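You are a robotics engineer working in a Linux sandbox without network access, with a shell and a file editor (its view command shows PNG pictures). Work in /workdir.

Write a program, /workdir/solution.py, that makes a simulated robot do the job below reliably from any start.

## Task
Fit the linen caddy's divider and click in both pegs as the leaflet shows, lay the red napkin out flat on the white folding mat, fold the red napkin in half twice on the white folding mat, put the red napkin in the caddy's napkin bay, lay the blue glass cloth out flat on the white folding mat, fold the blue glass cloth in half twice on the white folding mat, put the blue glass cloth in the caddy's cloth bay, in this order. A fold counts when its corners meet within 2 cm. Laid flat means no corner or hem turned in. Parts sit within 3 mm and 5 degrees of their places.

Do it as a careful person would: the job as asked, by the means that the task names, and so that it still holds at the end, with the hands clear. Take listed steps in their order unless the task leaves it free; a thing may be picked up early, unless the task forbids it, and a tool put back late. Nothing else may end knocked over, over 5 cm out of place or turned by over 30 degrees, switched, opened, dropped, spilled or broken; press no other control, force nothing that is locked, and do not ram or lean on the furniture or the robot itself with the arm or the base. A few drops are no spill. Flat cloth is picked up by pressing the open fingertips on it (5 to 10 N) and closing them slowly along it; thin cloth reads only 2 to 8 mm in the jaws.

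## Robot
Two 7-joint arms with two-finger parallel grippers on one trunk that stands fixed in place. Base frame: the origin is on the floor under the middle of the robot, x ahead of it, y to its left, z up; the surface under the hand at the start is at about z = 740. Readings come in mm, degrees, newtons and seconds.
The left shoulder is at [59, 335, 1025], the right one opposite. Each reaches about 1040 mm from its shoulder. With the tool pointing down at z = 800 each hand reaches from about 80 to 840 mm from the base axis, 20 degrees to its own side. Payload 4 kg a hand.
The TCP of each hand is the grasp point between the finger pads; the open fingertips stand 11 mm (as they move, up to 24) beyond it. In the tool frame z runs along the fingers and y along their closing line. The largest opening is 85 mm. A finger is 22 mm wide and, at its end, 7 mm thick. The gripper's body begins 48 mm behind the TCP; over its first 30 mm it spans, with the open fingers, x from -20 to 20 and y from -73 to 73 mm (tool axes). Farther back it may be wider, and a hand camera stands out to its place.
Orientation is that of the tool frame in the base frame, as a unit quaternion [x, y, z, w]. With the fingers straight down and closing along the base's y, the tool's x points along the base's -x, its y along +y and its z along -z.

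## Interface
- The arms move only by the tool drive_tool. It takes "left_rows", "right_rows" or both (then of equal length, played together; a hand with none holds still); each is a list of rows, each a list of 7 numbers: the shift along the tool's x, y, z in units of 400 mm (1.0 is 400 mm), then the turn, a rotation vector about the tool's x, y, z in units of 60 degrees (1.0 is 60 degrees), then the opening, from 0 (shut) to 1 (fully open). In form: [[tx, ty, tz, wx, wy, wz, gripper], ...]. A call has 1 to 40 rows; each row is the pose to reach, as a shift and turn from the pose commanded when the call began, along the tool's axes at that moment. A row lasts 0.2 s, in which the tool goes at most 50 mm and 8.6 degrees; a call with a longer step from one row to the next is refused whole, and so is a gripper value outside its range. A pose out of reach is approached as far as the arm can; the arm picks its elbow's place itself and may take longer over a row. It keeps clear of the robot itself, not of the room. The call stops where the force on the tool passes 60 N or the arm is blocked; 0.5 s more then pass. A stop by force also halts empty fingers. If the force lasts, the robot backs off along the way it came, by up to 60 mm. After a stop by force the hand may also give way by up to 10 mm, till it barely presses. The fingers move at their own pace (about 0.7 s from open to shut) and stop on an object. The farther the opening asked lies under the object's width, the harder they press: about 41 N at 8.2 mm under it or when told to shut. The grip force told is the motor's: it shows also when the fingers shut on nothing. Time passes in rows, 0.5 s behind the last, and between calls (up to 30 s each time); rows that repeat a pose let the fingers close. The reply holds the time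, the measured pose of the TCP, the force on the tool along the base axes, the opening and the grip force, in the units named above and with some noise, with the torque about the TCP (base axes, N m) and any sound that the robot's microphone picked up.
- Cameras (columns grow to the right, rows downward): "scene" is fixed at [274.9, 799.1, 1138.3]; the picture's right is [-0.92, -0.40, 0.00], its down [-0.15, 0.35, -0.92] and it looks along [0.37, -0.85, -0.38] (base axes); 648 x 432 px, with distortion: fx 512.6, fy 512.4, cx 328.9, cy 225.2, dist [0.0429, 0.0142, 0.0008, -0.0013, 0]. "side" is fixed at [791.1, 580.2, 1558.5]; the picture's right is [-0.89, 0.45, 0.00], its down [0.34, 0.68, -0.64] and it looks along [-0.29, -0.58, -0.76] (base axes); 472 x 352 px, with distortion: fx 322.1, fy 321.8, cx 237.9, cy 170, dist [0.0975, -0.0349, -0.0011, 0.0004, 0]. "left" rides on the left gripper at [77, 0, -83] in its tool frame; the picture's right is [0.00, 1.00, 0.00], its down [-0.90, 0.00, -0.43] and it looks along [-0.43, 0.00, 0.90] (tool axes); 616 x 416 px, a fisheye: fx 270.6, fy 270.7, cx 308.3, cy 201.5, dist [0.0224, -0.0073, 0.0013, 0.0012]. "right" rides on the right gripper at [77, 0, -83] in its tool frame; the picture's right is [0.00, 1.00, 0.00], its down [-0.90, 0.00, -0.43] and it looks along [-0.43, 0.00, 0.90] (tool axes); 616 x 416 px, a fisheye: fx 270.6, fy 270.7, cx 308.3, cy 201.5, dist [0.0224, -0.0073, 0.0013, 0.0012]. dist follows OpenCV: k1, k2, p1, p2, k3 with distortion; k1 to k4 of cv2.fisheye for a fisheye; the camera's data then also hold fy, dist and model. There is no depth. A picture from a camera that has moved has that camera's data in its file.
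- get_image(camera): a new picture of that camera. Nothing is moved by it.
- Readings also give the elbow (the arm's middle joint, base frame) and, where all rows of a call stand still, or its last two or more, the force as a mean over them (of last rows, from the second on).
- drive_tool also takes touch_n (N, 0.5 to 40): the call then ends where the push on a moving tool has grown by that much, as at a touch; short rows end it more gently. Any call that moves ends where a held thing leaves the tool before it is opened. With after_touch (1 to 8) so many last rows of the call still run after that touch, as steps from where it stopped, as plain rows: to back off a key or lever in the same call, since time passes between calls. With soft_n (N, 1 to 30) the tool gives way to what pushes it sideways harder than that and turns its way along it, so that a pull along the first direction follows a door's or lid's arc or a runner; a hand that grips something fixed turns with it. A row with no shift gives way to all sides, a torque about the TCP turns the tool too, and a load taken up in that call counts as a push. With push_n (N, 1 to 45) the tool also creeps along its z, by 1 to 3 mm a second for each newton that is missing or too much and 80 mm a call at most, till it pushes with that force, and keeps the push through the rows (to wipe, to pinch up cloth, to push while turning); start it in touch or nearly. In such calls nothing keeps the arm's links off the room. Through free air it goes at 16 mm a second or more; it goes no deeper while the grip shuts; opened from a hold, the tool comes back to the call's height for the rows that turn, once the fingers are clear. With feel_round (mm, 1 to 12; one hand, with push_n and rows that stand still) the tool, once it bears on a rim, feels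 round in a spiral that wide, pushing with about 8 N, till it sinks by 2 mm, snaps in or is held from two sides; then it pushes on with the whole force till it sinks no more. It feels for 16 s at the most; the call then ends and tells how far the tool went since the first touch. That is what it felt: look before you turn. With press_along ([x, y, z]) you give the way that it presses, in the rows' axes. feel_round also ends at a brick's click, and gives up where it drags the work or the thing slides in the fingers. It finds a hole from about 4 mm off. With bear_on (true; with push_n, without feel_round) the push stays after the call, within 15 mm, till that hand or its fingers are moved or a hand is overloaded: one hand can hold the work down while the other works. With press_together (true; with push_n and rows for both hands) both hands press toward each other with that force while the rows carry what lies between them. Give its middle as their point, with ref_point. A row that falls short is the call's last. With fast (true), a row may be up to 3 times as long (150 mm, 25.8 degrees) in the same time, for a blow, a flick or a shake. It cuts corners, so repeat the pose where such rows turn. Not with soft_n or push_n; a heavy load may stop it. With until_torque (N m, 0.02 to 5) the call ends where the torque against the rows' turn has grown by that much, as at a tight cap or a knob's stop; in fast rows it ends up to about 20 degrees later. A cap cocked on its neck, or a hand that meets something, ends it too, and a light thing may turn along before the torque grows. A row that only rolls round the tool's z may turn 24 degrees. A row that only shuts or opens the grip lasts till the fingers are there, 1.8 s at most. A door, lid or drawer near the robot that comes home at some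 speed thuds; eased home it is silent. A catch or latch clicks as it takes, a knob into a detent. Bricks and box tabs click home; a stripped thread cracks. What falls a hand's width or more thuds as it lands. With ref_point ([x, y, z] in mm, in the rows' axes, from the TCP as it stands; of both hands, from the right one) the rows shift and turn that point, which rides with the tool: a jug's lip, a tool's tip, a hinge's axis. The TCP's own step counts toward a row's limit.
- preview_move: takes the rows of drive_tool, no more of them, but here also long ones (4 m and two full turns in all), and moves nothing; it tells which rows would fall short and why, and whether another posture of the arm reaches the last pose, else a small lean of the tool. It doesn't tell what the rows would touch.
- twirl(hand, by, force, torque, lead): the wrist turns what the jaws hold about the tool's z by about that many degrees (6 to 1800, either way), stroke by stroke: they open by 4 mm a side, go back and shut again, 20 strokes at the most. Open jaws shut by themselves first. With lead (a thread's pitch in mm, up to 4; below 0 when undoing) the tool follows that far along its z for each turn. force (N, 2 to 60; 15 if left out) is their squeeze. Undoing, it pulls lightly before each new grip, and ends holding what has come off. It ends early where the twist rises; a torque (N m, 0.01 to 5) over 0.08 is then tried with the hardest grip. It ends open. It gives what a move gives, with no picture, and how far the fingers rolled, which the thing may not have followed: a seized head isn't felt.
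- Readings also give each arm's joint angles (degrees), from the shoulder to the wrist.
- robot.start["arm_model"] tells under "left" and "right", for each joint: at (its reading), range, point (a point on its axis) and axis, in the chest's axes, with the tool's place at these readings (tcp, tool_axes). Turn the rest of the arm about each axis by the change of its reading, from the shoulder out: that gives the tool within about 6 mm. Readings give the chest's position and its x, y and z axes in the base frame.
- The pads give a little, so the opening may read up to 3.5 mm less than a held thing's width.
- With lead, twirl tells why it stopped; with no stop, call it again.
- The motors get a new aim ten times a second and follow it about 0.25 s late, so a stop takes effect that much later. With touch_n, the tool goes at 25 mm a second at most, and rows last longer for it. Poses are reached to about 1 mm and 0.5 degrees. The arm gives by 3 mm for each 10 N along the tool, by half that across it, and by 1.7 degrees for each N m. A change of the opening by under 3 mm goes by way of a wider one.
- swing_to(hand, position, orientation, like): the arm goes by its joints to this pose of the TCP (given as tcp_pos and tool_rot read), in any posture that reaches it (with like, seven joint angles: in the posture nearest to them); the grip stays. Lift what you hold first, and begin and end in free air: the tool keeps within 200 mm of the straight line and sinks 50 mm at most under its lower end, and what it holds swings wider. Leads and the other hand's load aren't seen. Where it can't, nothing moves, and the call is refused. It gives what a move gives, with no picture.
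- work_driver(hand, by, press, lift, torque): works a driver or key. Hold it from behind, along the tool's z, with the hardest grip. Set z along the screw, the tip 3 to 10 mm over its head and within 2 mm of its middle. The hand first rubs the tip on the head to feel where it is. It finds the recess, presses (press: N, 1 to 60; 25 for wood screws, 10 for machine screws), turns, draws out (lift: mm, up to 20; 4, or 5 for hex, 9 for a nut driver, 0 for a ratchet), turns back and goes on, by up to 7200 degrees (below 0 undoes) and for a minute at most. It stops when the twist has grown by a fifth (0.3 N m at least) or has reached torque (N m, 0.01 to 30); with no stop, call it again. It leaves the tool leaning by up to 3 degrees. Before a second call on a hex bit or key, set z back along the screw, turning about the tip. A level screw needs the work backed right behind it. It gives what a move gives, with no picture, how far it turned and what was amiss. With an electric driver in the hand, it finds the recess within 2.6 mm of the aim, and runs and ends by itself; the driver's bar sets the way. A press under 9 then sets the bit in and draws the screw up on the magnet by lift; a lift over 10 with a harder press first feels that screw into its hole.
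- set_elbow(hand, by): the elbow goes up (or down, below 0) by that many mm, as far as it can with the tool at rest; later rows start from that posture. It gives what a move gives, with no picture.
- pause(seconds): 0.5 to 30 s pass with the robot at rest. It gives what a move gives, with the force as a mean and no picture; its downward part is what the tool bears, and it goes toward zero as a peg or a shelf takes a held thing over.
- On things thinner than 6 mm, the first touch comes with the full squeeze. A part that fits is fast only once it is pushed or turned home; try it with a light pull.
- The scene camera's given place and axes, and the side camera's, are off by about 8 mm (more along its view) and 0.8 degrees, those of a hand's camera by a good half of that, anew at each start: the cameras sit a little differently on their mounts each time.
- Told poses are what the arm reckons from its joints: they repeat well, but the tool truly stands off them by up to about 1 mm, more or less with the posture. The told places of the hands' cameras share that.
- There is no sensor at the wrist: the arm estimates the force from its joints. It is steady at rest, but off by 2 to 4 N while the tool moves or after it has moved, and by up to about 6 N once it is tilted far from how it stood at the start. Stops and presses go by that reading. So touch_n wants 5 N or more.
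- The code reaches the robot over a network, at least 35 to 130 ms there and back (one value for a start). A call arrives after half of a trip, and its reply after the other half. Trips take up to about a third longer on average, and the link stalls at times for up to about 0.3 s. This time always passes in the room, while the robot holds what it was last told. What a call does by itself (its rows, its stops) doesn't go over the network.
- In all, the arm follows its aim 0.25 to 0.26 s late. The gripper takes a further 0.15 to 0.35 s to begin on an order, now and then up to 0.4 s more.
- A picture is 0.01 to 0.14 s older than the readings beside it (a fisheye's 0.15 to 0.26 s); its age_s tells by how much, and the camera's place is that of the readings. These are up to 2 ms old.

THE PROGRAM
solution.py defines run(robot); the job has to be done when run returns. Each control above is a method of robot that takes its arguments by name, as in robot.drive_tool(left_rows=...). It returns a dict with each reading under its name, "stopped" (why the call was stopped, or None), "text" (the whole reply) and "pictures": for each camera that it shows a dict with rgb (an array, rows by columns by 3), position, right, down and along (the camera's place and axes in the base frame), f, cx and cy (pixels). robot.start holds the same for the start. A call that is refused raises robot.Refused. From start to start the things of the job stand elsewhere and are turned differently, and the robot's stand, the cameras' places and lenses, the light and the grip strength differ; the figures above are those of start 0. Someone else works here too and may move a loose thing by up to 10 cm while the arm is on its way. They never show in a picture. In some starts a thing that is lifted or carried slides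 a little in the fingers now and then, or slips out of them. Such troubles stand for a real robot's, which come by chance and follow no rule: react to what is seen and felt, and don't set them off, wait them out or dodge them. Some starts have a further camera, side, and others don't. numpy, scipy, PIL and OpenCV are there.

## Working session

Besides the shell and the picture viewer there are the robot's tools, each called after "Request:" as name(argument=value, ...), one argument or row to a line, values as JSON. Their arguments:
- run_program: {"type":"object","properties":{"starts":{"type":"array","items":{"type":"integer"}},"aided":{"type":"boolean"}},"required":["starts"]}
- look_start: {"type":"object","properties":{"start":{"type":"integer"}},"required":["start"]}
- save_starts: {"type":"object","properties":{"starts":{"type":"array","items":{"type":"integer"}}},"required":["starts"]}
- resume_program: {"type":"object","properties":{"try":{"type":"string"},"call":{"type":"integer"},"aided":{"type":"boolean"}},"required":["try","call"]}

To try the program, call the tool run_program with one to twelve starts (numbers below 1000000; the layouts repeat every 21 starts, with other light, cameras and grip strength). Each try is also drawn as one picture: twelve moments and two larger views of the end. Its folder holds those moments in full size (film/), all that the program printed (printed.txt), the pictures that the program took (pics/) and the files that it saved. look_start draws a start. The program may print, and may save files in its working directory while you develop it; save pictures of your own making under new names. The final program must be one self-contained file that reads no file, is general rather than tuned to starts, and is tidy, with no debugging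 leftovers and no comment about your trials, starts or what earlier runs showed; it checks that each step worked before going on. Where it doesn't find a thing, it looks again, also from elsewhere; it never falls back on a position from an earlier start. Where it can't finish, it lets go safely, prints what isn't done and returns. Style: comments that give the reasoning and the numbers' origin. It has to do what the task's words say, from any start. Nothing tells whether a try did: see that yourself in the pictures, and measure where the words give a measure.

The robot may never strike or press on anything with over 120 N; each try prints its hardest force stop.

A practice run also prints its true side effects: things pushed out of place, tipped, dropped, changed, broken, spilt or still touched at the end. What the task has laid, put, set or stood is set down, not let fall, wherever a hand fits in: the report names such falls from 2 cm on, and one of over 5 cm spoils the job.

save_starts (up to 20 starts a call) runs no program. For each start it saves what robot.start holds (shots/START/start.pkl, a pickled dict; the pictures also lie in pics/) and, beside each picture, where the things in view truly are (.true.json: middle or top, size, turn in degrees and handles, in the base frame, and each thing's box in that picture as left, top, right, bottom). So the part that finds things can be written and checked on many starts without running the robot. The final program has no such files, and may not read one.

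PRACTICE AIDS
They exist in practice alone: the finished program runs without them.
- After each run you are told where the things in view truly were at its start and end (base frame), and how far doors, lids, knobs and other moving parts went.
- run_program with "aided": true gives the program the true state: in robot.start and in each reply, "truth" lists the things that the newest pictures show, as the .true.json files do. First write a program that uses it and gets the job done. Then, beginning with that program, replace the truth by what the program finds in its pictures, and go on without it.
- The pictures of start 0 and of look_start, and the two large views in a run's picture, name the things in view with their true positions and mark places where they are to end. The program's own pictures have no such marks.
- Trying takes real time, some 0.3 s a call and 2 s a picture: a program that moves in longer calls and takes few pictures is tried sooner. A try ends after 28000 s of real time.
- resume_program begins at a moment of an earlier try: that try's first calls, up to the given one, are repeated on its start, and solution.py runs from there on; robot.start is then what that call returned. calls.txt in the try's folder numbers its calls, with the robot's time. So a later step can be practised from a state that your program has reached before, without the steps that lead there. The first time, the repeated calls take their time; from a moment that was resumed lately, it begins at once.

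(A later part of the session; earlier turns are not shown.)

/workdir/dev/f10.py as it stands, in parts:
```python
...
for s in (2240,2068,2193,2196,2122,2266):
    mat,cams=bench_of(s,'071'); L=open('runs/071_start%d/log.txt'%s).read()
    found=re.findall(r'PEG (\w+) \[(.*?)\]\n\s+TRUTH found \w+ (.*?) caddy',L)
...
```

```bash
cd /workdir; grep -B6 -A6 "slid from" runs/072*/log.txt | grep -v "CHECKPOINT\|^.*   q \|elbow" | cut -c1-420 | sed 's#runs/072_start##; s#/log.txt##' | head -90
```

```text
2271-LOOK 5 red area 0.31 box [309.4 142.3] whole True
2271-  TRUTH  t=165 [[0, -135, 4], [149, 80, 20], [128, 132, 12], [68, -109, 2]] open 0.32 top 25 d [262, 56, 249, 72, 297, 207]
2271- MOVE pair 0.77 cost 23 [0.95, 0.95] [('c2', 3, 4, 'z12'), ('c0', -3, -1, 'z4')]
2271-  pinched [('l', 'W32', 'lean0', 1.6), ('r', 'W32', 'lean0', 1.6)]  l:c2[-15, -1, 8] l:c1[-5, -31, 5] r:c0[-1, 0, -1] r:c3[13, 39, -17]
2271: 280:0.0 290:0.4 299:0.2 310:-0.1 319:0.1 330:0.2 340:-0.2 350:-0.0 360:0.8 370:0.2 380:1.2 391:1.0 400:1.5 409:1.7 419:2.4 429:2.6Laying out the red cloth: the cloth slid from the fingers.
2271-LOOK 6 red area 0.29 box [141.8 250. ] whole True
2271-  TRUTH  t=217 [[90, -114, 38], [45, 1, 2], [135, 31, 5], [48, -17, 0]] open 0.29 top 39 d [129, 94, 99, 112, 156, 19]
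2271- MOVE pair 0.34 cost 16 [0.8, 0.62] [('c2', -1, -3, 'z5'), ('c0', 41, 8, 'z38')]
2271-  pinched [('l', 'W42', 'lean0', 2.1), ('r', 'W48', 'lean0', 3.1)]  l:c2[-7, 0, -1] r:c0[-11, 0, -1]
2271- 163:0.0 173:-0.1 183:-0.5 193:-1.1 204:-0.5 212:0.1 223:0.1 233:0.0 243:0.6 253:0.5 263:0.6 273:0.3 284:0.3 294:0.5 303:0.6 313:0.6 323:1.1 332:0.7 342:1.0 352:1.3 363:1.1 372:1.6 382:2.9 392:4.3  TRUTH hanging span 385 t=253 [[-1, -203, 319], [1, -32, 175], [-1, 189, 330], [3, -39, 199]] open 0.12 top 348 d [223, 270, 263, 203, 393, 25]
--
2271-LOOK 7 red area 0.40 box [181.8 384.6] whole True
2271-  TRUTH  t=268 [[89, -257, 9], [-56, -96, 1], [82, 119, 2], [-37, -110, 1]] open 0.4 top 24 d [217, 256, 259, 194, 377, 23]
2271- MOVE pair 0.78 cost 31 [0.8, 0.93] [('c2', 3, -10, 'z2'), ('c1', -2, 0, 'z1')]
2271-  pinched [('l', 'W42', 'lean-3', 1.6), ('r', 'W32', 'lean-4', 1.6)]  l:c2[6, 0, -3] r:c1[2, 0, -1] r:c3[-16, -11, -17]
2271-  (left the tool, going on)
2271: 244:0.0 254:-0.6 264:-0.4 274:-0.8 285:-1.2 295:-1.6 304:-1.0 314:-0.4 325:-0.5 334:-0.8 343:-0.8 355:-0.4 365:-0.5 374:-0.7 385:-0.1 394:-0.8 404:-1.3 415:-1.5 425:-1.8Laying out the red cloth: the cloth slid from the fingers.
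2271-LOOK 8 red area 0.20 box [156.8 147.5] whole True
2271-  TRUTH  t=323 [[8, -147, 17], [111, -114, 18], [-18, -23, 7], [7, -77, 0]] open 0.21 top 62 d [108, 159, 60, 72, 127, 111]
2271- MOVE pair 0.37 cost 31 [0.57, 0.8] [('c2', 19, 21, 'z7'), ('c0', 0, 3, 'z17')]
2271-  pinched [('l', 'W49', 'lean-8', 2.9), ('r', 'W42', 'lean0', 2.3)]  l:c3[-30, -2, -18] l:c2[30, -20, -4] r:c0[-4, 1, -1]
2271- 94:0.0 104:1.0 113:3.5  TRUTH hanging span 107 t=350 [[-2, -51, 326], [-37, -79, 255], [34, 12, 74], [40, 79, 253]] open 0.13 top 349 d [83, 215, 191, 156, 262, 177]
--
2293-  TRUTH  t=316 [[-115, -197, 6], [-139, 23, 10], [87, 3, 6], [142, -115, 1]] open 0.87 top 24 d [222, 227, 131, 270, 285, 314]
2293-  flat? gaps [12.8  0.8 18.9 70.9] waves 51 short 31 area 0.91
2293- MOVE pair 0.50 cost 19 [0.62, 0.8] [('c1', 9, 15, 'z10'), ('c0', -1, 0, 'z6')]
2293-  pinched [('l', 'W48', 'lean0', 1.9), ('r', 'W42', 'lean-7', 2.4)]  l:c1[-12, 2, 8] r:c0[-5, 0, 1]
2293: 205:0.0 212:1.7 219:1.0 231:2.8 236:2.0 248:-4.4 266:-3.4 275:-4.1 285:-2.8 296:-3.0 305:-4.2 315:-3.5 325:-3.4 335:-4.2 345:-3.0 354:-4.0 365:-3.2 375:-3.2 385:-3.6 396:-3.0 404:-3.8 415:-3.7Laying out the blue cloth: the cloth slid from the fingers.
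2293-LOOK 9 blue area 0.25 box [175.6 153.2] whole True
2293-  TRUTH  t=370 [[35, 14, 21], [98, 80, 35], [43, 89, 1], [34, 49, 4]] open 0.25 top 43 d [92, 65, 41, 38, 78, 77]
2293-SETBACK the blue cloth won't lie flat
--
2350-   ways 90 0 [23.0, 54.0]
2350-  fold options [(59.0, 'lr')] 0
2350- MOVE fold [32, 32] [('c3', 2, 0, 'z16'), ('c0', -3, -2, 'z3')]
2350-  pinched [('l', 'W32', 'lean-7', 1.1), ('r', 'W32', 'lean-11', 1.5)]  l:c3[0, 0, 4] r:c0[2, 0, 1]
2350-  pinched [('l', 'W41', 'lean-8', 1.5)]  l:c3[-3, 0, 20]
2350:SETBACK it slid from the fingers
--
2372-LOOK 4 red area 0.49 box [190.5 318.8] whole True
2372-  TRUTH  t=160 [[163, -163, 1], [152, 106, 12], [124, 154, 1], [-6, -1, 26]] open 0.49 top 30 d [270, 56, 205, 236, 320, 192]
2372- MOVE pair 0.53 cost 17 [0.59, 0.95] [('c3', 28, -22, 'z26'), ('c0', -4, -1, 'z1')]
2372-  pinched [('l', 'W48', 'lean0', 2.0), ('r', 'W32', 'lean0', 2.0)]  l:c3[29, -7, 34] r:c0[1, -1, 0]
2372- 253:0.0 262:0.5 271:2.6 278:-1.1 292:1.3 299:-0.6 313:2.0  (left the tool, going on)
2372: 319:-3.9 328:-2.2 339:-1.2 349:-2.4 358:-1.6 368:-2.1 378:-2.1 388:-1.4 398:-2.4 408:-1.9 419:-1.8 428:-1.8Laying out the red cloth: the cloth slid from the fingers.
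2372-LOOK 5 red area 0.29 box [199.3 163.1] whole True
2372-  TRUTH  t=212 [[40, 25, 9], [0, 52, 1], [9, 125, 1], [145, 37, 1]] open 0.28 top 59 d [48, 73, 161, 105, 105, 145]
2372- MOVE pair 0.25 cost 17 [0.8, 0.11] [('c2', 0, 9, 'z1'), ('c0', 69, 6, 'z9')]
2372-  pinched [('l', 'W42', 'lean0', 2.3), ('r', 'W52', 'lean0', 2.0)]  l:c2[18, 0, 9] r:c0[-5, -26, -7]
2372- 124:0.0 133:0.2 143:0.3 154:-0.3 163:0.6 173:1.1 183:0.0 192:0.4 202:0.6 214:1.2 222:1.6 232:2.5 240:5.2  TRUTH hanging span 232 t=249 [[37, -119, 232], [-10, -33, 143], [-2, 138, 323], [25, -59, 276]] open 0.17 top 357 d [132, 249, 205, 75, 276, 140]
```

```bash
cd /workdir; for s in 2293 2271 2372; do echo == $s; grep -v "CHECKPOINT\|^   q \|elbow\|TRUTH  t" runs/072_start$s/log.txt | cut -c1-200 | head -70; done | grep -v "^ [0-9][0-9]*:" | head -150
```

```text
== 2293
empty {'left': 0.0, 'right': 0.0}
mount left [ 7.   6.1  2.7  0.2 -0.2  0.2]
mount right [-0.1  5.3  3.   0.4  0.1  0.1]
mat [ 496.9 -135.7  742.     0.     0.    90. ] 0.65
sockets 0.47 [436.7 263.6 780. ] [636. 264. 780.] 4
blue
LOOK 1 blue area 0.22 box [173.9 149.8] whole True
 MOVE drag [0.79] [('c1', 8, 8, 'z-1')]
  pinched [('r', 'W42', 'lean0', 2.9)]  r:c1[-4, 5, -9]
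LOOK 2 blue area 0.40 box [124.8 303. ] whole True
 MOVE pair 0.56 cost 13 [0.95, 0.79] [('c2', 27, 6, 'z1'), ('c1', 24, 6, 'z5')]
  pinched [('l', 'W32', 'lean0', 1.9), ('r', 'W42', 'lean0', 2.4)]  l:c2[3, -2, -12] r:c1[-3, 0, -1]
  lay: held 14 [56.5 16.5] beyond True cost 23 flip False
  TRUTH down  l:c2[-22, 42, -3] r:c1[-4, 1, -2] t=119 [[-101, -125, 1], [120, -154, 5], [79, 136, 1], [-42, 165, 21]] open 0.79 top 21 d [223, 293, 126, 297, 318, 359]
LOOK 3 blue area 0.84 box [317.5 252.7] whole True
 MOVE pair 0.41 cost 88 [0.23, 0.95] [('c3', 12, -2, 'z20'), ('c0', -3, 0, 'z1')]
Laying out the blue cloth: the fingers caught on something hard.
LOOK 4 blue area 0.80 box [315.3 243.4] whole True
 MOVE pair 0.21 cost 20 [0.95, 0.79] [('c2', 57, -30, 'z1'), ('c1', 9, 5, 'z2')]
  pinched [('l', 'W32', 'lean-3', 1.9), ('r', 'W42', 'lean0', 3.1)]  l:c2[-31, 29, -15] r:c1[3, 0, 4]
  lay: held 22 [59.5 19.5] beyond True cost 23 flip False
  TRUTH down  l:c2[-25, 47, -3] r:c1[9, 0, 0] t=202 [[-99, -119, 1], [127, -141, 7], [69, 137, 1], [-54, 153, 30]] open 0.77 top 30 d [228, 285, 128, 278, 307, 347]
LOOK 5 blue area 0.84 box [321.5 248.9] whole True
 MOVE pair 0.60 cost 70 [0.19, 0.95] [('c3', 15, -6, 'z29'), ('c0', -2, -1, 'z1')]
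Laying out the blue cloth: the fingers caught on something hard.
LOOK 6 blue area 0.82 box [313.4 251. ] whole True
 MOVE pair 0.24 cost 42 [0.24, 0.95] [('c3', 18, -2, 'z29'), ('c0', -2, 0, 'z1')]
  pinched [('l', 'W52', 'lean0', 0.0), ('r', 'W32', 'lean-3', 1.7)]  l:c3[-4, 3, -8] r:c0[1, 1, -1]
Laying out the blue cloth: the fingers missed the cloth.
LOOK 7 blue area 0.82 box [315.3 250.9] whole True
 MOVE pair 0.32 cost 43 [0.95, 0.15] [('c2', 58, -23, 'z1'), ('c3', 34, 17, 'z8')]
  pinched [('l', 'W32', 'lean-7', 1.9), ('r', 'W52', 'lean7', 2.9)]  l:c2[-19, 30, -16] r:c3[20, 7, -6]
  lay: held 21 [ 70. 110.] beyond False cost 19 flip True
  TRUTH down  l:c2[9, -55, -14] r:c3[20, -2, -9] t=306 [[-116, -196, 7], [-139, 23, 10], [85, 3, 14], [141, -114, 1]] open 0.83 top 27 d [221, 225, 131, 270, 284, 313]
LOOK 8 blue area 0.91 box [305.9 273.9] whole True
  flat? gaps [12.8  0.8 18.9 70.9] waves 51 short 31 area 0.91
 MOVE pair 0.50 cost 19 [0.62, 0.8] [('c1', 9, 15, 'z10'), ('c0', -1, 0, 'z6')]
  pinched [('l', 'W48', 'lean0', 1.9), ('r', 'W42', 'lean-7', 2.4)]  l:c1[-12, 2, 8] r:c0[-5, 0, 1]
LOOK 9 blue area 0.25 box [175.6 153.2] whole True
SETBACK the blue cloth won't lie flat
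== 2271
empty {'left': 0.0, 'right': 0.0}
mount left [ 2.4  2.7 -2.4  0.1  0.2  0.1]
mount right [ 1.9  2.3 -1.4 -0.   0.1 -0.1]
mat [448.  -33.8 742.   -0.    0.   90. ] 0.78
sockets 0.52 [387.5 365.1 780. ] [587.3 365.3 780. ] 1
red
LOOK 1 red area 0.25 box [162.6 186.4] whole True
 MOVE drag [0.8] [('c3', 40, 34, 'z-1')]
  pinched [('r', 'W42', 'lean0', 3.1)]  r:c0[11, -29, -12] r:c3[-36, -7, -16]
LOOK 2 red area 0.32 box [295.3 127. ] whole True
 MOVE pair 0.69 cost 35 [0.95, 0.8] [('c2', -2, 0, 'z9'), ('c3', 81, 40, 'z1')]
  pinched [('l', 'W32', 'lean-3', 1.6), ('r', 'W42', 'lean-4', 2.1)]  l:c2[0, -1, 15] r:c3[-38, -42, -19]
  lay: held 12 [21.8 21.8] beyond True cost 28 flip True
  TRUTH down  l:c2[-3, 0, 13] r:c3[18, 70, -21] t=109 [[0, -135, 5], [133, 77, 28], [141, 146, 23], [73, -114, 11]] open 0.32 top 30 d [252, 69, 269, 76, 315, 201]
LOOK 3 red area 0.33 box [330.9 143. ] whole True
LOOK 4 red area 0.32 box [330.3 141.6] whole True
 MOVE pair 0.58 cost 23 [0.95, 0.7] [('c2', 0, 1, 'z6'), ('c1', 53, 57, 'z23')]
  pinched [('l', 'W32', 'lean-3', 0.0), ('r', 'W45', 'lean0', 7.5)]  l:c2[-6, -17, -10] r:c1[-56, -22, 9]
  pinched [('l', 'W41', 'lean-3', 0.0)]  l:c2[-6, -23, -10] l:c1[24, 34, 11]
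  pinched [('l', 'W50', 'lean-4', 0.0)]  l:c2[-10, 1, -1] l:c1[25, 28, 14]
Laying out the red cloth: the fingers missed the cloth.
LOOK 5 red area 0.31 box [309.4 142.3] whole True
 MOVE pair 0.77 cost 23 [0.95, 0.95] [('c2', 3, 4, 'z12'), ('c0', -3, -1, 'z4')]
  pinched [('l', 'W32', 'lean0', 1.6), ('r', 'W32', 'lean0', 1.6)]  l:c2[-15, -1, 8] l:c1[-5, -31, 5] r:c0[-1, 0, -1] r:c3[13, 39, -17]
LOOK 6 red area 0.29 box [141.8 250. ] whole True
 MOVE pair 0.34 cost 16 [0.8, 0.62] [('c2', -1, -3, 'z5'), ('c0', 41, 8, 'z38')]
  pinched [('l', 'W42', 'lean0', 2.1), ('r', 'W48', 'lean0', 3.1)]  l:c2[-7, 0, -1] r:c0[-11, 0, -1]
  lay: held 22 [117. 117.] beyond False cost 11 flip False
  TRUTH down  l:c2[0, -4, -7] r:c0[-11, -1, 0] t=260 [[81, -267, 9], [-57, -100, 1], [85, 119, 3], [-42, -114, 1]] open 0.37 top 28 d [217, 262, 266, 197, 387, 20]
LOOK 7 red area 0.40 box [181.8 384.6] whole True
 MOVE pair 0.78 cost 31 [0.8, 0.93] [('c2', 3, -10, 'z2'), ('c1', -2, 0, 'z1')]
  pinched [('l', 'W42', 'lean-3', 1.6), ('r', 'W32', 'lean-4', 1.6)]  l:c2[6, 0, -3] r:c1[2, 0, -1] r:c3[-16, -11, -17]
  (left the tool, going on)
LOOK 8 red area 0.20 box [156.8 147.5] whole True
 MOVE pair 0.37 cost 31 [0.57, 0.8] [('c2', 19, 21, 'z7'), ('c0', 0, 3, 'z17')]
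  pinched [('l', 'W49', 'lean-8', 2.9), ('r', 'W42', 'lean0', 2.3)]  l:c3[-30, -2, -18] l:c2[30, -20, -4] r:c0[-4, 1, -1]
  lay: held 22 [161.5 161.5] beyond False cost 22 flip True
  TRUTH down  l:c3[67, -49, -7] r:c0[-4, 1, -1] t=356 [[131, -40, 10], [57, -37, 18], [-91, 7, 12], [45, 68, 7]] open 0.32 top 50 d [74, 155, 150, 138, 228, 107]
LOOK 9 red area 0.36 box [280.9 141.3] whole True
SETBACK the red cloth won't lie flat
== 2372
empty {'left': 0.0, 'right': 0.0}
mount left [-0.5 -2.4  1.1  0.3 -0.2  0.5]
mount right [-0.4  1.4  6.  -0.1 -0.2  0.3]
mat [ 496.9 -134.3  742.    -0.     0.    90. ] 0.7
sockets 0.49 [437.6 263.9 780. ] [636.7 263.2 780. ] 2
red
LOOK 1 red area 0.25 box [161.4 186.1] whole True
 MOVE drag [0.8] [('c3', 42, 34, 'z-1')]
  pinched [('r', 'W42', 'lean0', 3.3)]  r:c0[10, -31, -16] r:c3[-36, -9, -15]
LOOK 2 red area 0.40 box [287.6 165. ] whole True
 MOVE pair 0.69 cost 16 [0.95, 0.8] [('c2', -3, 1, 'z10'), ('c3', 110, 29, 'z1')]
  pinched [('l', 'W32', 'lean0', 0.0), ('r', 'W42', 'lean0', 2.3)]  l:c2[2, -24, 1] r:c3[-29, -72, -16]
  pinched [('l', 'W41', 'lean0', 3.3)]  l:c2[-10, 0, 13]
  lay: held 23 [14.2 14.2] beyond True cost 9 flip True
  TRUTH down  l:c2[-8, 0, 13] r:c3[34, 63, -10] t=104 [[0, -160, 19], [82, 107, 1], [130, 113, 22], [64, -127, 20]] open 0.38 top 38 d [280, 52, 249, 72, 303, 236]
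LOOK 3 red area 0.39 box [307.9 144.3] whole True
 MOVE pair 0.74 cost 18 [0.54, 0.95] [('c1', -2, -1, 'z1'), ('c0', 0, 4, 'z21')]
  pinched [('l', 'W50', 'lean0', 2.3), ('r', 'W32', 'lean0', 1.7)]  l:c1[6, 0, 5] r:c0[-8, 0, 18] r:c3[8, -37, -6]
  lay: held 13 [11.8 11.8] beyond True cost 12 flip True
  TRUTH down  l:c1[7, 1, 5] l:c2[-32, -19, 15] r:c0[-7, 0, 18] t=147 [[147, -153, 25], [141, 106, 16], [128, 149, 14], [-3, -2, 23]] open 0.48 top 28 d [260, 44, 201, 213, 303, 181]
LOOK 4 red area 0.49 box [190.5 318.8] whole True
 MOVE pair 0.53 cost 17 [0.59, 0.95] [('c3', 28, -22, 'z26'), ('c0', -4, -1, 'z1')]
  pinched [('l', 'W48', 'lean0', 2.0), ('r', 'W32', 'lean0', 2.0)]  l:c3[29, -7, 34] r:c0[1, -1, 0]
LOOK 5 red area 0.29 box [199.3 163.1] whole True
 MOVE pair 0.25 cost 17 [0.8, 0.11] [('c2', 0, 9, 'z1'), ('c0', 69, 6, 'z9')]
  pinched [('l', 'W42', 'lean0', 2.3), ('r', 'W52', 'lean0', 2.0)]  l:c2[18, 0, 9] r:c0[-5, -26, -7]
  lay: held 13 [44.7 44.7] beyond False cost 17 flip True
  TRUTH down  l:c2[17, -1, 9] r:c3[16, -46, -15] t=256 [[65, -176, 0], [-65, -74, 1], [114, 77, 13], [103, -121, 7]] open 0.5 top 31 d [166, 235, 199, 67, 259, 175]
LOOK 6 red area 0.54 box [264.7 242.7] whole True
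 MOVE pair 0.59 cost 22 [0.8, 0.79] [('c2', 0, -10, 'z19'), ('c1', 1, 1, 'z1')]
  pinched [('l', 'W42', 'lean0', 2.0), ('r', 'W42', 'lean0', 2.0)]  l:c2[-20, -11, 16] r:c1[2, 0, 0]
  lay: held 12 [30. 30.] beyond False cost 6 flip True
  TRUTH down  l:c2[-24, -9, 10] r:c1[3, -1, 1] t=298 [[-134, -131, 1], [130, -129, 7], [117, 140, 14], [-73, 105, 17]] open 0.75 top 23 d [265, 270, 194, 245, 371, 311]
LOOK 7 red area 0.81 box [290.9 296. ] whole True
 MOVE pair 0.51 cost 20 [0.29, 0.91] [('c3', 4, 5, 'z17'), ('c0', 2, 7, 'z1')]
  pinched [('l', 'W52', 'lean0', 2.6), ('r', 'W32', 'lean-8', 0.0)]  l:c3[-4, 0, 15] r:c0[-10, 9, -13]
  pinched [('r', 'W41', 'lean-7', 0.7)]  r:c0[-15, 20, -6]
  pinched [('r', 'W50', 'lean-8', 0.0)]  r:c0[-17, 18, -12]
Laying out the red cloth: the fingers missed the cloth.
LOOK 8 red area 0.78 box [297.1 282.5] whole True
SETBACK the red cloth won't lie flat
```

```bash
cd /workdir; grep -n "left the" runs/072*/calls.txt | cut -c1-330 | head -20; sed -n 1,3p runs/072_start2271/calls.txt | cut -c1-300; grep -n -A4 -B3 "left the" runs/072_start2372/calls.txt | cut -c1-260 | head -30; ls runs/072_start2372/pics | head -30
```

```text
1 9.1 s swing_to
2 18.0 s swing_to
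3 20.4 s drive_tool
000_left.json
000_left.png
000_right.json
000_right.png
000_scene.json
000_scene.png
000_side.json
000_side.png
008_left.json
008_left.png
009_right.json
009_right.png
012_left.json
012_left.png
013_right.json
013_right.png
015_left.json
015_left.png
016_right.json
016_right.png
019_right.json
019_right.png
037_right.json
037_right.png
065_right.json
065_right.png
090_right.json
090_right.png
130_right.json
130_right.png
```

```bash
cd /workdir; for d in runs/06[4-9]* runs/070*; do n=$(grep -c "nudged" $d/log.txt 2>/dev/null); [ "$n" -gt 0 ] && sed -n '/TWICE/,$p' $d/log.txt | grep "TWICE\|nudged\|felt\|peel" | grep -v CHECK | cut -c1-200 | sed "s#^#${d#runs/} #"; done | head -70
```

```text
069_start1887 TWICE t=501 sides [161, 144, 165, 150] SPREAD xy 49 3d 49 L2-4 [[-9, 22], [35, 0], [10, 1]] z [1, 5, 3, 14] top 23
069_start2001 TWICE t=443 sides [143, 190, 159, 185] SPREAD xy 70 3d 75 L2-4 [[-7, 19], [46, -26], [43, -11]] z [3, 4, 31, 7] top 31
069_start2001    felt  | r -0.0 F6
069_start2001    felt  | r -0.3 F6 []
069_start2001    felt  | r -0.4 F5 [-12]
069_start2001    felt  | r -0.1 F5 []
069_start2001    felt  | r 0.1 F6 []
069_start2001    felt  | r 0.1 F5 []
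069_start2001    felt  | r 0.2 F7 []
069_start2001    felt  | r 1.9 F6 []
```

```bash
cd /workdir; for d in runs/072*; do sed -n '/FLAT/,$p' $d/log.txt | awk '/fold options/{n++} n==1' | grep "held\|laid\|smoothed t\|ONCE t\|overs\|nudged" | grep -v CHECK | cut -c1-170 | sed "s#^#${d#runs/072_start} #"; done
```

```text
2323    held t245 l(ahead -2 in 12 z 17/6) r(ahead -14 in 11 z 18/1)
2323    laid t248 l(ahead 6 in 2 z 6/6) r(ahead -3 in 8 z 2/1)
2323    smoothed t264 l(ahead 11 in -4 z 3/5) r(ahead 1 in 6 z 1/1)
2323 ONCE t=268 sides [294, 142, 295, 143] l(ahead 11 in -4 z 3/5) r(ahead 1 in 6 z 1/1) top 15
2323    overs [[4.0, 1.0], [10.0, 4.0]]
2323    nudged [[-10, -4], [-3, -4]] -> [[0, 0, 0], [0, 0, 0], [-5, -3, 2], [-2, -3, 1]]
2323 ONCE t=282 sides [291, 141, 294, 141] l(ahead 6 in -1 z 5/5) r(ahead -1 in 3 z 2/1) top 18
2323    overs [[2.0, 1.0], [5.0, 1.0]]
2381    held t295 l(ahead -3 in 10 z 27/5) r(ahead -10 in 13 z 12/4)
2381    laid t299 l(ahead 6 in 5 z 6/6) r(ahead 3 in 3 z 8/3)
2381    smoothed t310 l(ahead 8 in 5 z 5/5) r(ahead 7 in -5 z 3/1)
2381 ONCE t=316 sides [304, 134, 313, 128] l(ahead 8 in 5 z 5/5) r(ahead 7 in -5 z 3/1) top 18
2381    overs [[7.0, 6.0], [6.0, 2.0]]
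2381    nudged [[6, 4], [7, 4]] -> [[0, 0, 0], [5, 4, 2], [3, 4, 2], [0, 0, 1]]
2381 ONCE t=330 sides [305, 133, 312, 130] l(ahead 3 in 1 z 7/5) r(ahead 4 in -1 z 5/2) top 18
2381    overs [[4.0, 2.0], [1.0, 2.0]]
2394    held t279 l(ahead -3 in 11 z 23/11) r(ahead -4 in 14 z 8/1)
2394    laid t282 l(ahead 7 in 6 z 6/9) r(ahead 8 in 4 z 12/1)
2394    smoothed t297 l(ahead 8 in 5 z 2/4) r(ahead 13 in -7 z 3/1)
2394 ONCE t=302 sides [146, 294, 140, 288] l(ahead 8 in 5 z 2/4) r(ahead 13 in -7 z 3/1) top 16
2394    overs [[6.0, 5.0], [7.0, 1.0]]
2394    nudged [[6, 5], [5, 5]] -> [[1, 2, 0], [0, 0, 0], [0, 0, 0], [0, 0, 0]]
2394 ONCE t=315 sides [147, 293, 140, 289] l(ahead 8 in 5 z 2/4) r(ahead 12 in -5 z 3/1) top 16
2394    overs [[5.0, 4.0], [7.0, 1.0]]
2417    held t212 l(ahead -9 in 12 z 13/1) r(ahead -12 in 27 z 7/1)
2417    laid t216 l(ahead 10 in 2 z 8/1) r(ahead -3 in 25 z 15/1)
2417    smoothed t225 l(ahead 20 in 3 z 6/1) r(ahead 27 in 4 z 8/1)
2417 ONCE t=231 sides [313, 149, 311, 143] l(ahead 20 in 3 z 6/1) r(ahead 27 in 4 z 8/1) top 15
2417    overs [[23.0, 4.0], [19.0, -3.0]]
2417    nudged [[20, 4], [24, 4]] -> [[0, 0, 0], [15, 4, 3], [20, 6, 3], [0, 0, 0]]
2417 ONCE t=245 sides [312, 140, 309, 131] l(ahead -0 in -3 z 9/1) r(ahead 12 in 8 z 11/1) top 20
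2417    overs [[9.0, 4.0], [2.0, -1.0]]
2417    nudged [[1, 4], [9, 4]] -> [[0, 0, 0], [0, 3, 1], [1, 3, -1], [0, 0, 1]]
2417 ONCE t=259 sides [315, 144, 310, 134] l(ahead -1 in -6 z 8/2) r(ahead 12 in 11 z 12/1) top 21
2417    overs [[9.0, 4.0], [2.0, 2.0]]
2446    held t268 l(ahead -7 in 7 z 16/2) r(ahead 1 in 16 z 18/1)
2446    laid t272 l(ahead 10 in 6 z 19/3) r(ahead 9 in 10 z 8/1)
2446    smoothed t283 l(ahead 23 in 1 z 3/1) r(ahead 20 in 1 z 9/1)
2446 ONCE t=288 sides [150, 299, 144, 293] l(ahead 23 in 1 z 3/1) r(ahead 20 in 1 z 9/1) top 15
2446    overs [[14.0, 6.0], [14.0, -1.0]]
2446    nudged [[14, 6], [14, 6]] -> [[15, 7, 0], [0, 0, 1], [0, 0, 0], [6, 8, 1]]
2446 ONCE t=302 sides [292, 137, 295, 147] l(ahead 8 in -6 z 3/2) r(ahead 14 in 9 z 10/1) top 14
2446    overs [[8.0, 2.0], [-1.0, 4.0]]
2468    held t254 l(ahead -4 in 11 z 12/3) r(ahead -11 in 17 z 7/1)
2468    laid t258 l(ahead 2 in 6 z 11/3) r(ahead -14 in 10 z 14/1)
2468    smoothed t271 l(ahead 6 in -0 z 3/2) r(ahead -5 in 1 z 13/1)
2468 ONCE t=277 sides [136, 307, 130, 315] l(ahead 6 in -0 z 3/2) r(ahead -5 in 1 z 13/1) top 17
2468    overs [[2.0, 2.0], [7.0, -1.0]]
2483    held t369 l(ahead 1 in 21 z 17/2) r(ahead -6 in 9 z 23/3)
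2483    laid t372 l(ahead 6 in 12 z 11/2) r(ahead 20 in 4 z 5/4)
2483    smoothed t381 l(ahead 13 in 4 z 1/1) r(ahead 34 in 9 z 1/3)
2483 ONCE t=387 sides [298, 164, 294, 154] l(ahead 13 in 4 z 1/1) r(ahead 34 in 9 z 1/3) top 14
2483    overs [[29.0, -2.0], [16.0, 5.0]]
2483    nudged [[16, -6], [31, -6]] -> [[28, -9, 0], [-3, -9, 0], [0, 0, 0], [-1, -1, -2]]
2483 ONCE t=401 sides [155, 296, 128, 297] l(ahead 16 in 13 z 1/1) r(ahead 5 in 1 z 1/1) top 18
2483    overs [[1.0, 1.0], [17.0, 1.0]]
2483    nudged [[18, 0]] -> [[-1, -1, 0], [9, 2, 0], [0, 1, 0], [0, 0, 1]]
2483 ONCE t=415 sides [144, 294, 134, 297] l(ahead 7 in 12 z 1/1) r(ahead 6 in -0 z 1/2) top 15
2483    overs [[3.0, 2.0], [9.0, 0.0]]
```

```bash
cd /workdir; for d in runs/070* runs/071*; do echo -n "${d#runs/} "; grep -m1 "^mat" $d/log.txt | cut -c1-24 | tr '\n' ' '; grep "caddy seen" $d/log.txt | sed 's/.*true//' | awk '{printf "%s%s%s | ", $1,$2,$3}'; echo; done | cut -c1-260; cat dev/e70.py; sed -n '/^def fit_divider/,$p' src/79_parts.py
```

```text
070_start2016 mat [497.6 -36.9 742.    [537.0,266.0]0.0 | [537.0,266.0]0.0 | [537.0,266.0]0.0 | [537.0,266.0]0.0 | [537.0,266.0]0.0 | [537.0,266.0]0.0 | 
070_start2042 mat [ 548.9 -185.1  742. [587.0,116.0]0.0 | [587.0,116.0]0.0 | 
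070_start2068 mat [597.1 -85.7 742.    [637.0,215.0]0.0 | [638.0,216.0]0.0 | [638.0,216.0]0.0 | [638.0,216.0]0.0 | [638.0,216.0]0.0 | [638.0,216.0]0.0 | [638.0,216.0]0.0 | 
070_start2090 mat [596.6 -34.2 742.    [637.0,266.0]0.0 | [637.0,266.0]0.0 | [637.0,266.0]0.0 | [637.0,266.0]0.0 | [637.0,266.0]0.0 | [645.0,268.0]-6.0 | [645.0,268.0]-6.0 | [645.0,268.0]-6.0 | 
070_start2117 mat [ 546.3 -135.3  742. [587.0,166.0]0.0 | [587.0,166.0]0.0 | 
070_start2122 mat [ 398.3 -136.1  742. [437.0,165.0]0.0 | [438.0,166.0]0.0 | [438.0,166.0]0.0 | [438.0,166.0]0.0 | [438.0,166.0]0.0 | [438.0,166.0]0.0 | 
070_start2146 mat [ 499.1 -133.4  742. [537.0,166.0]0.0 | [537.0,166.0]0.0 | 
070_start2170 mat [447.4 -35.  742.    [487.0,266.0]0.0 | [487.0,266.0]0.0 | [487.0,266.0]0.0 | [487.0,266.0]0.0 | [487.0,266.0]0.0 | [487.0,266.0]0.0 | [487.0,266.0]0.0 | [487.0,266.0]0.0 | 
070_start2196 mat [ 397.4 -133.9  742. [437.0,166.0]0.0 | [426.0,168.0]-1.0 | [408.0,168.0]-5.0 | [408.0,168.0]-5.0 | [408.0,168.0]-5.0 | [408.0,168.0]-5.0 | [408.0,168.0]-5.0 | [408.0,168.0]-5.0 | 
070_start2219 mat [546.9 -35.8 742.    [587.0,266.0]0.0 | [587.0,266.0]0.0 | [587.0,266.0]0.0 | [587.0,266.0]0.0 | 
070_start2240 mat [549.2 -34.  742.    [587.0,266.0]0.0 | [587.0,266.0]0.0 | [587.0,266.0]0.0 | [587.0,266.0]0.0 | [587.0,266.0]0.0 | [587.0,266.0]0.0 | [587.0,266.0]0.0 | [587.0,266.0]0.0 | 
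070_start2266 mat [445.7 -84.  742.    [487.0,216.0]0.0 | [475.0,213.0]-2.0 | [463.0,216.0]-5.0 | [469.0,216.0]-4.0 | [469.0,216.0]-4.0 | [469.0,216.0]-4.0 | [469.0,216.0]-4.0 | [469.0,216.0]-4.0 | [469.0,216.0]-4.0 | 
071_start2016 mat [497.6 -36.7 742.    [537.0,266.0]0.0 | [538.0,271.0]0.0 | [538.0,271.0]0.0 | [538.0,271.0]0.0 | [537.0,271.0]0.0 | [536.0,272.0]0.0 | 
071_start2042 mat [ 548.7 -185.5  742. [587.0,116.0]0.0 | [587.0,116.0]0.0 | [587.0,116.0]0.0 | [588.0,121.0]0.0 | [588.0,121.0]0.0 | 
071_start2068 mat [597.4 -85.5 742.    [637.0,215.0]0.0 | [637.0,215.0]0.0 | [637.0,215.0]0.0 | [636.0,215.0]0.0 | [636.0,215.0]0.0 | [636.0,215.0]0.0 | [636.0,215.0]0.0 | [636.0,215.0]0.0 | [637.0,215.0]0.0 | 
071_start2090 mat [596.5 -34.4 742.    [637.0,266.0]0.0 | [638.0,271.0]0.0 | [638.0,271.0]0.0 | [638.0,271.0]0.0 | 
071_start2117 mat [ 546.2 -135.2  742. [587.0,166.0]0.0 | [587.0,166.0]0.0 | [588.0,170.0]0.0 | [588.0,171.0]0.0 | [587.0,171.0]0.0 | 
071_start2122 mat [ 398.5 -135.8  742. [437.0,165.0]0.0 | [438.0,171.0]0.0 | [438.0,171.0]0.0 | [438.0,171.0]0.0 | [438.0,171.0]0.0 | [438.0,171.0]0.0 | 
071_start2146 mat [ 498.5 -133.6  742. [537.0,166.0]0.0 | [538.0,168.0]0.0 | [538.0,168.0]0.0 | 
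071_start2170 mat [447.5 -35.2 742.    [487.0,266.0]0.0 | [487.0,266.0]0.0 | [487.0,258.0]-1.0 | [487.0,258.0]-1.0 | 
071_start2193 mat [447.  -34.8 742.    [487.0,266.0]0.0 | [487.0,271.0]0.0 | [487.0,271.0]0.0 | [488.0,270.0]0.0 | [487.0,270.0]0.0 | 
071_start2196 mat [ 397.5 -133.8  742. [437.0,166.0]0.0 | [437.0,173.0]0.0 | [437.0,173.0]0.0 | [441.0,182.0]1.0 | [439.0,183.0]2.0 | [439.0,183.0]2.0 | 
071_start2240 mat [548.8 -33.8 742.    [587.0,266.0]0.0 | [587.0,266.0]0.0 | [587.0,259.0]0.0 | [587.0,259.0]0.0 | [587.0,259.0]0.0 | [587.0,259.0]0.0 | [587.0,259.0]0.0 | [587.0,259.0]0.0 | [587.0,259.0]0.0 | [587.0,259.0]0.0 | [587.0,259.0]0.0 | [587.0,259.0
071_start2266 mat [445.7 -84.2 742.    [487.0,216.0]0.0 | [487.0,221.0]0.0 | [487.0,221.0]0.0 | [488.0,202.0]0.0 | [488.0,202.0]0.0 | [488.0,203.0]0.0 | [488.0,203.0]0.0 | 
import traceback
def run(robot):
    k=START()//21; rng=np.random.default_rng(START())
    if k%3==1: DROPS.append(('divider',[rng.uniform(-100,60),rng.uniform(-280,0),15],rng.uniform(-30,30),rng.choice([0,25,-20])))
    if k%3==2: DROPS.append(('blue',[rng.uniform(-120,0),rng.uniform(-250,-20),10],0)); DROPS.append(('red',[rng.uniform(-20,80),rng.uniform(-150,0),10],0))
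    bench=Bench(robot)
    try:
        bench.survey(); print('T survey',bench.bot.state['time_s'])
        fit_divider(bench); print('T divider',bench.bot.state['time_s'])
        for c in ('blue','red'): fit_peg_home(bench,c); print('T',c,bench.bot.state['time_s'])
        bench.measure_caddy(); print('ALLDONE cpu %.0f'%time.process_time())
    except Setback as e: print('SETBACK', e)
    except Exception: print(traceback.format_exc())
def fit_divider(bench):
    bench.measure_caddy()
    around = None
    for _ in range(7):
        try:
            pose = locate_divider(bench) if around is None else None
            if pose is None:
                pose = seek_divider(bench, bench.on_mat(230, 0) if around is None else around)
            probe(bench, 'divider', 'found')  #DEV
            hand, lean = (take_standing if pose_axes(pose)[2, 2] > 0.88 else take_lying)(bench, pose)
            around = bench.caddy.middle
            if insert_divider(bench, hand, lean) < 3 and divider_seated(bench):
                probe(bench, 'divider', 'done')  #DEV
                return
        except Setback as trouble:
            print('Fitting the divider: %s.' % trouble)
            lost = set_down(bench)
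            around = None if around is None else lost
            bench.measure_caddy()
    raise Setback("the divider isn't in its slot")


# ---------------------------------------------------------------- pegs

def peg_grip(bench, pose, goal, point):
    """The best grip that takes a peg from one pose to another, `point` mm up its axis.

    Returns the least room that it leaves, the hand, and the hand's first and last pose."""
    start, end = pose_axes(pose), pose_axes(goal)
    # The fingers close across the peg's axis, so a turn about the closing line stands it up.
    yaws = np.arange(0, 360, 15) if pose[4] != PEG_LYING else pose[3] + np.arange(0, 360, 180 if point else 90)
    yaws, leans, shifts = grid(yaws, np.arange(-45, 56, 5), (0, -5, 5)).T
    axes = tool(yaws, leans)
    # The peg sits 10 mm up the pads, unless that would put a finger's corner into the table.
    tips = pose[:3] + point * start[:, 2] + 10.5 * axes[..., 2] + shifts[:, None] * axes[..., 0]
    tips[:, 2] = np.maximum(tips[:, 2], bench.floor(pose[:3]) + 2 + 11 * np.abs(axes[:, 2, 0]))
    places = tips - TIP * axes[..., 2]
    turns = (turn(end[:, 2], np.arange(0, 360, 15)) @ end @ start.T)[:, None]
    ends, lasts = goal[:3] + (turns @ (places - pose[:3])[..., None])[..., 0], turns @ axes
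    room = np.minimum(clearance(places, axes, PEG_OPENING, bench.obstacles()) - 1,
                      np.where((np.abs(lasts[..., 2, 1]) < 0.15) & (lasts[..., 2, 2] < -0.57), 5, -100))
    options = []
    for hand, arm in bench.bot.arm.items():
        merit, least = 3 * room - 0.5 * np.abs(shifts), room
        for place, rot in ((places, axes), (ends, lasts)):
            slack = np.minimum(arm.slack(place, rot), arm.slack(place + 55 * UP, rot))
            lean = np.degrees(np.arcsin(rot[..., 2, 0]))
            merit = merit + (np.minimum(slack, 20) - 0.03 * np.abs(arm.wrist(place, rot)[3]) - 0.05 * np.abs(lean - 15)
                             - 0.3 * np.maximum(np.abs(lean - 5) - 35, 0))
            least = np.minimum(least, slack)
        merit = merit + 10 * np.minimum(least, 0)
        spin, k = np.unravel_index(merit.argmax(), merit.shape)
        options.append((merit[spin, k], least[spin, k], hand, (places[k], axes[k]), (ends[spin, k], lasts[spin, k])))
    return max(options, key=lambda option: option[0])[1:]


def locate_peg(bench, colour, around, ruled_out):
    """The peg's pose from close by. It is sought around a point first, or in the first pictures of the table."""
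    ruled_out = ruled_out + [bench.caddy.socket(colour)]
    places = [around] + [bench.on_mat(x, y) for x, y in ((30, 300), (0, 0), (250, 120), (220, -150), (40, 520), (-50, -250))]
    for target in places:
        if target is None:
            pose = find_peg(bench.overview, colour, bench.on_mat(100, 50), 450, bench.floor, ruled_out)
        else:
            pose = find_peg(from_two_sides(bench, at(target, MAT_TOP), 290, 20), colour, target, 260, bench.floor, ruled_out)
        if pose is not None:
            pose = find_peg(from_two_sides(bench, pose[:3], 190, 70), colour, pose, 130, bench.floor, ruled_out)
        if pose is not None:
            return pose
    return None


def take_peg(bench, colour, pose, hand, place, axes):
    bot = bench.bot
    bench.alone(hand)
    bot.travel({hand: (place + 45 * UP, axes, PEG_OPENING)}, rest=2)
    found, score = fitted(peg_silhouette, [bench.eyes.look(hand)], colour, [pose], (3, 3, 0, 0, 0, 0))
    print('  hover', (found - pose).round(1), round(score, 2))  #DEV
    if score < 0.25 or length((found - pose)[:2]) > 7:
        raise Setback('the %s peg is not where it was' % colour)
    bot.go({hand: [(place, axes, PEG_OPENING)] * 2 + [(place, axes, 0)]}, step=25, rest=3)
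    if not 13 < bot.opening(hand) < 31:
        raise Setback('the fingers missed the %s peg' % colour)
    bot.move(hand, at(place, CADDY_RIM + 75), step=30)


def insert_peg(bench, colour, hand, offset, axes):
    """Feel the held peg into its socket. `offset` leads from the socket to the hand's last place.

    Returns whether it was heard to snap in."""
    bot = bench.bot
    for radius in (5, 8, 11):
        # 45 mm over its seat the stem clears the divider and the other peg, and the socket shows below it.
        socket = bench.caddy.socket(colour)
        bot.travel({hand: (socket + offset + 45 * UP, axes, None)}, rest=2, level=860)
        dev_drop(bench, hand, colour)  #DEV
        shifts = [place - socket for _, place in spots(bench.eyes.look(hand), colour, socket, 40, CADDY_RIM, 4.5, True)]
        shift = min(shifts, key=length, default=None)
        print('  socket shift', shift)  #DEV
        if shift is None or length(shift) > 6:
            bench.measure_caddy(hand)
            socket = bench.caddy.socket(colour)
            bot.travel({hand: (socket + offset + 45 * UP, axes, None)}, level=860)
        else:
            socket = socket + shift / 2
        bot.move(hand, socket + offset + 16 * UP, step=20, rest=1)
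        probe(bench, colour, 'above')  #DEV
        snaps = bot.snaps
        reply = bot.push(hand, 20, feel_round=radius)
        print('peg', (bot.place(hand) - socket - offset).round(1), reply.get('heard'), reply['stopped'])  #DEV
        if not bot.holding(hand):
            raise Setback('it slid from the fingers')
        if bot.snaps > snaps or (bot.place(hand) - socket - offset)[2] < 1.5:
            bot.move(hand, opening=PEG_OPENING, rest=1)
            return bot.snaps > snaps
    raise Setback("the %s peg won't go into its socket" % colour)


def peg_seated(bench, colour, hand, snapped):
    """Press on the cap to feel its height. A peg that is wedged askew stands 2 mm high and is rocked home."""
    bot, top = bench.bot, at(bench.caddy.socket(colour), CADDY_RIM + 20)
    snaps, excess = bot.snaps, press_home(bench, hand, top, 18)
    if -3 < excess < 9 and (excess > 1.4 or not snapped and bot.snaps == snaps):
        place, axes = touching(top, bot.axes(hand)), bot.axes(hand)
        bot.move(hand, place + (excess + 3) * UP, step=20)
        circle = [place + excess * UP + min(a / 40, 4, (760 - a) / 40) * heading(a) for a in np.r_[0, 0, 0, 0:761:25]]
        bot.drive({hand: [(point, axes, 0) for point in circle]}, push_n=22, press_along=(axes.T @ -UP).tolist())
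        print('rocked', bot.snaps - snaps)  #DEV
        excess = press_home(bench, hand, top, 18)
    return -3 < excess < (2 if snapped or bot.snaps > snaps else 1.2)


def fit_peg_home(bench, colour):
    bot, around, ruled_out, missed = bench.bot, None, [], []
    for _ in range(9):
        try:
            pose = locate_peg(bench, colour, around, ruled_out)
            if pose is None:
                # Nowhere to be seen, it has dropped into its socket or is stuck in it.
                bench.alone('left')
                bot.travel({'left': (*bot.arm['left'].easy(bench.caddy.socket(colour) + 60 * UP, 0, TIP), 0)})
                if peg_seated(bench, colour, 'left', False):
                    return bench.pegged.append(colour)
                pose = np.r_[bench.caddy.socket(colour) + 8 * UP, 0, 0, 0]
            print('PEG', colour, pose.round(1)); probe(bench, colour, 'found')  #DEV
            around, socket = pose[:3], bench.caddy.socket(colour)
            room, hand, first, last = peg_grip(bench, pose, np.r_[socket + 6 * UP, 0, 0, 0], 11.5)
            print('  direct', hand, 'room %.0f' % room, 'lean %.0f to %.0f' % (lean_of(first[1]), lean_of(last[1])))  #DEV
            if room >= 0:
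                take_peg(bench, colour, pose, hand, *first)
                snapped = insert_peg(bench, colour, hand, last[0] - socket, last[1])
                around = socket
                if peg_seated(bench, colour, hand, snapped):
                    probe(bench, colour, 'done')  #DEV
                    return bench.pegged.append(colour)
                continue
            # No single grip will do, so it goes to the mat first, with its cap toward the left shoulder if it lies.
            goal = np.r_[bench.on_mat(-20, 60, MAT_TOP + 14), bearing(-bot.arm['left'].outward(bench.mat)), 0, 0]
            goal[[2, 4]] += (-4.3, PEG_LYING) if pose[4] else 0
            room, hand, first, last = peg_grip(bench, pose, goal, 0)
            print('  relay', hand, 'room %.0f' % room, 'lean %.0f to %.0f' % (lean_of(first[1]), lean_of(last[1])))  #DEV
            if room < 0:
                rake(bench, pose[:3] + (10 if pose[4] == PEG_LYING else 14) * UP)
                continue
            take_peg(bench, colour, pose, hand, *first)
            bot.travel({hand: (last[0] + 18 * UP, last[1], None)})
            bot.move(hand, last[0], step=5, touch_n=6)
            bot.go({hand: [(None, None, PEG_OPENING)] * 3 + [(last[0] + 50 * UP, None, None)]})
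            around = goal[:3]
        except Setback as trouble:
            print('Fitting the %s peg: %s.' % (colour, trouble))
            # What escapes the fingers twice at one place is not the peg.
            if around is not None and 'slid' not in str(trouble):
                ruled_out += [point for point in missed if length(point - around) < 3]
                missed.append(around)
            around = set_down(bench)
            bench.measure_caddy()
    raise Setback("the %s peg isn't in its socket" % colour)
```

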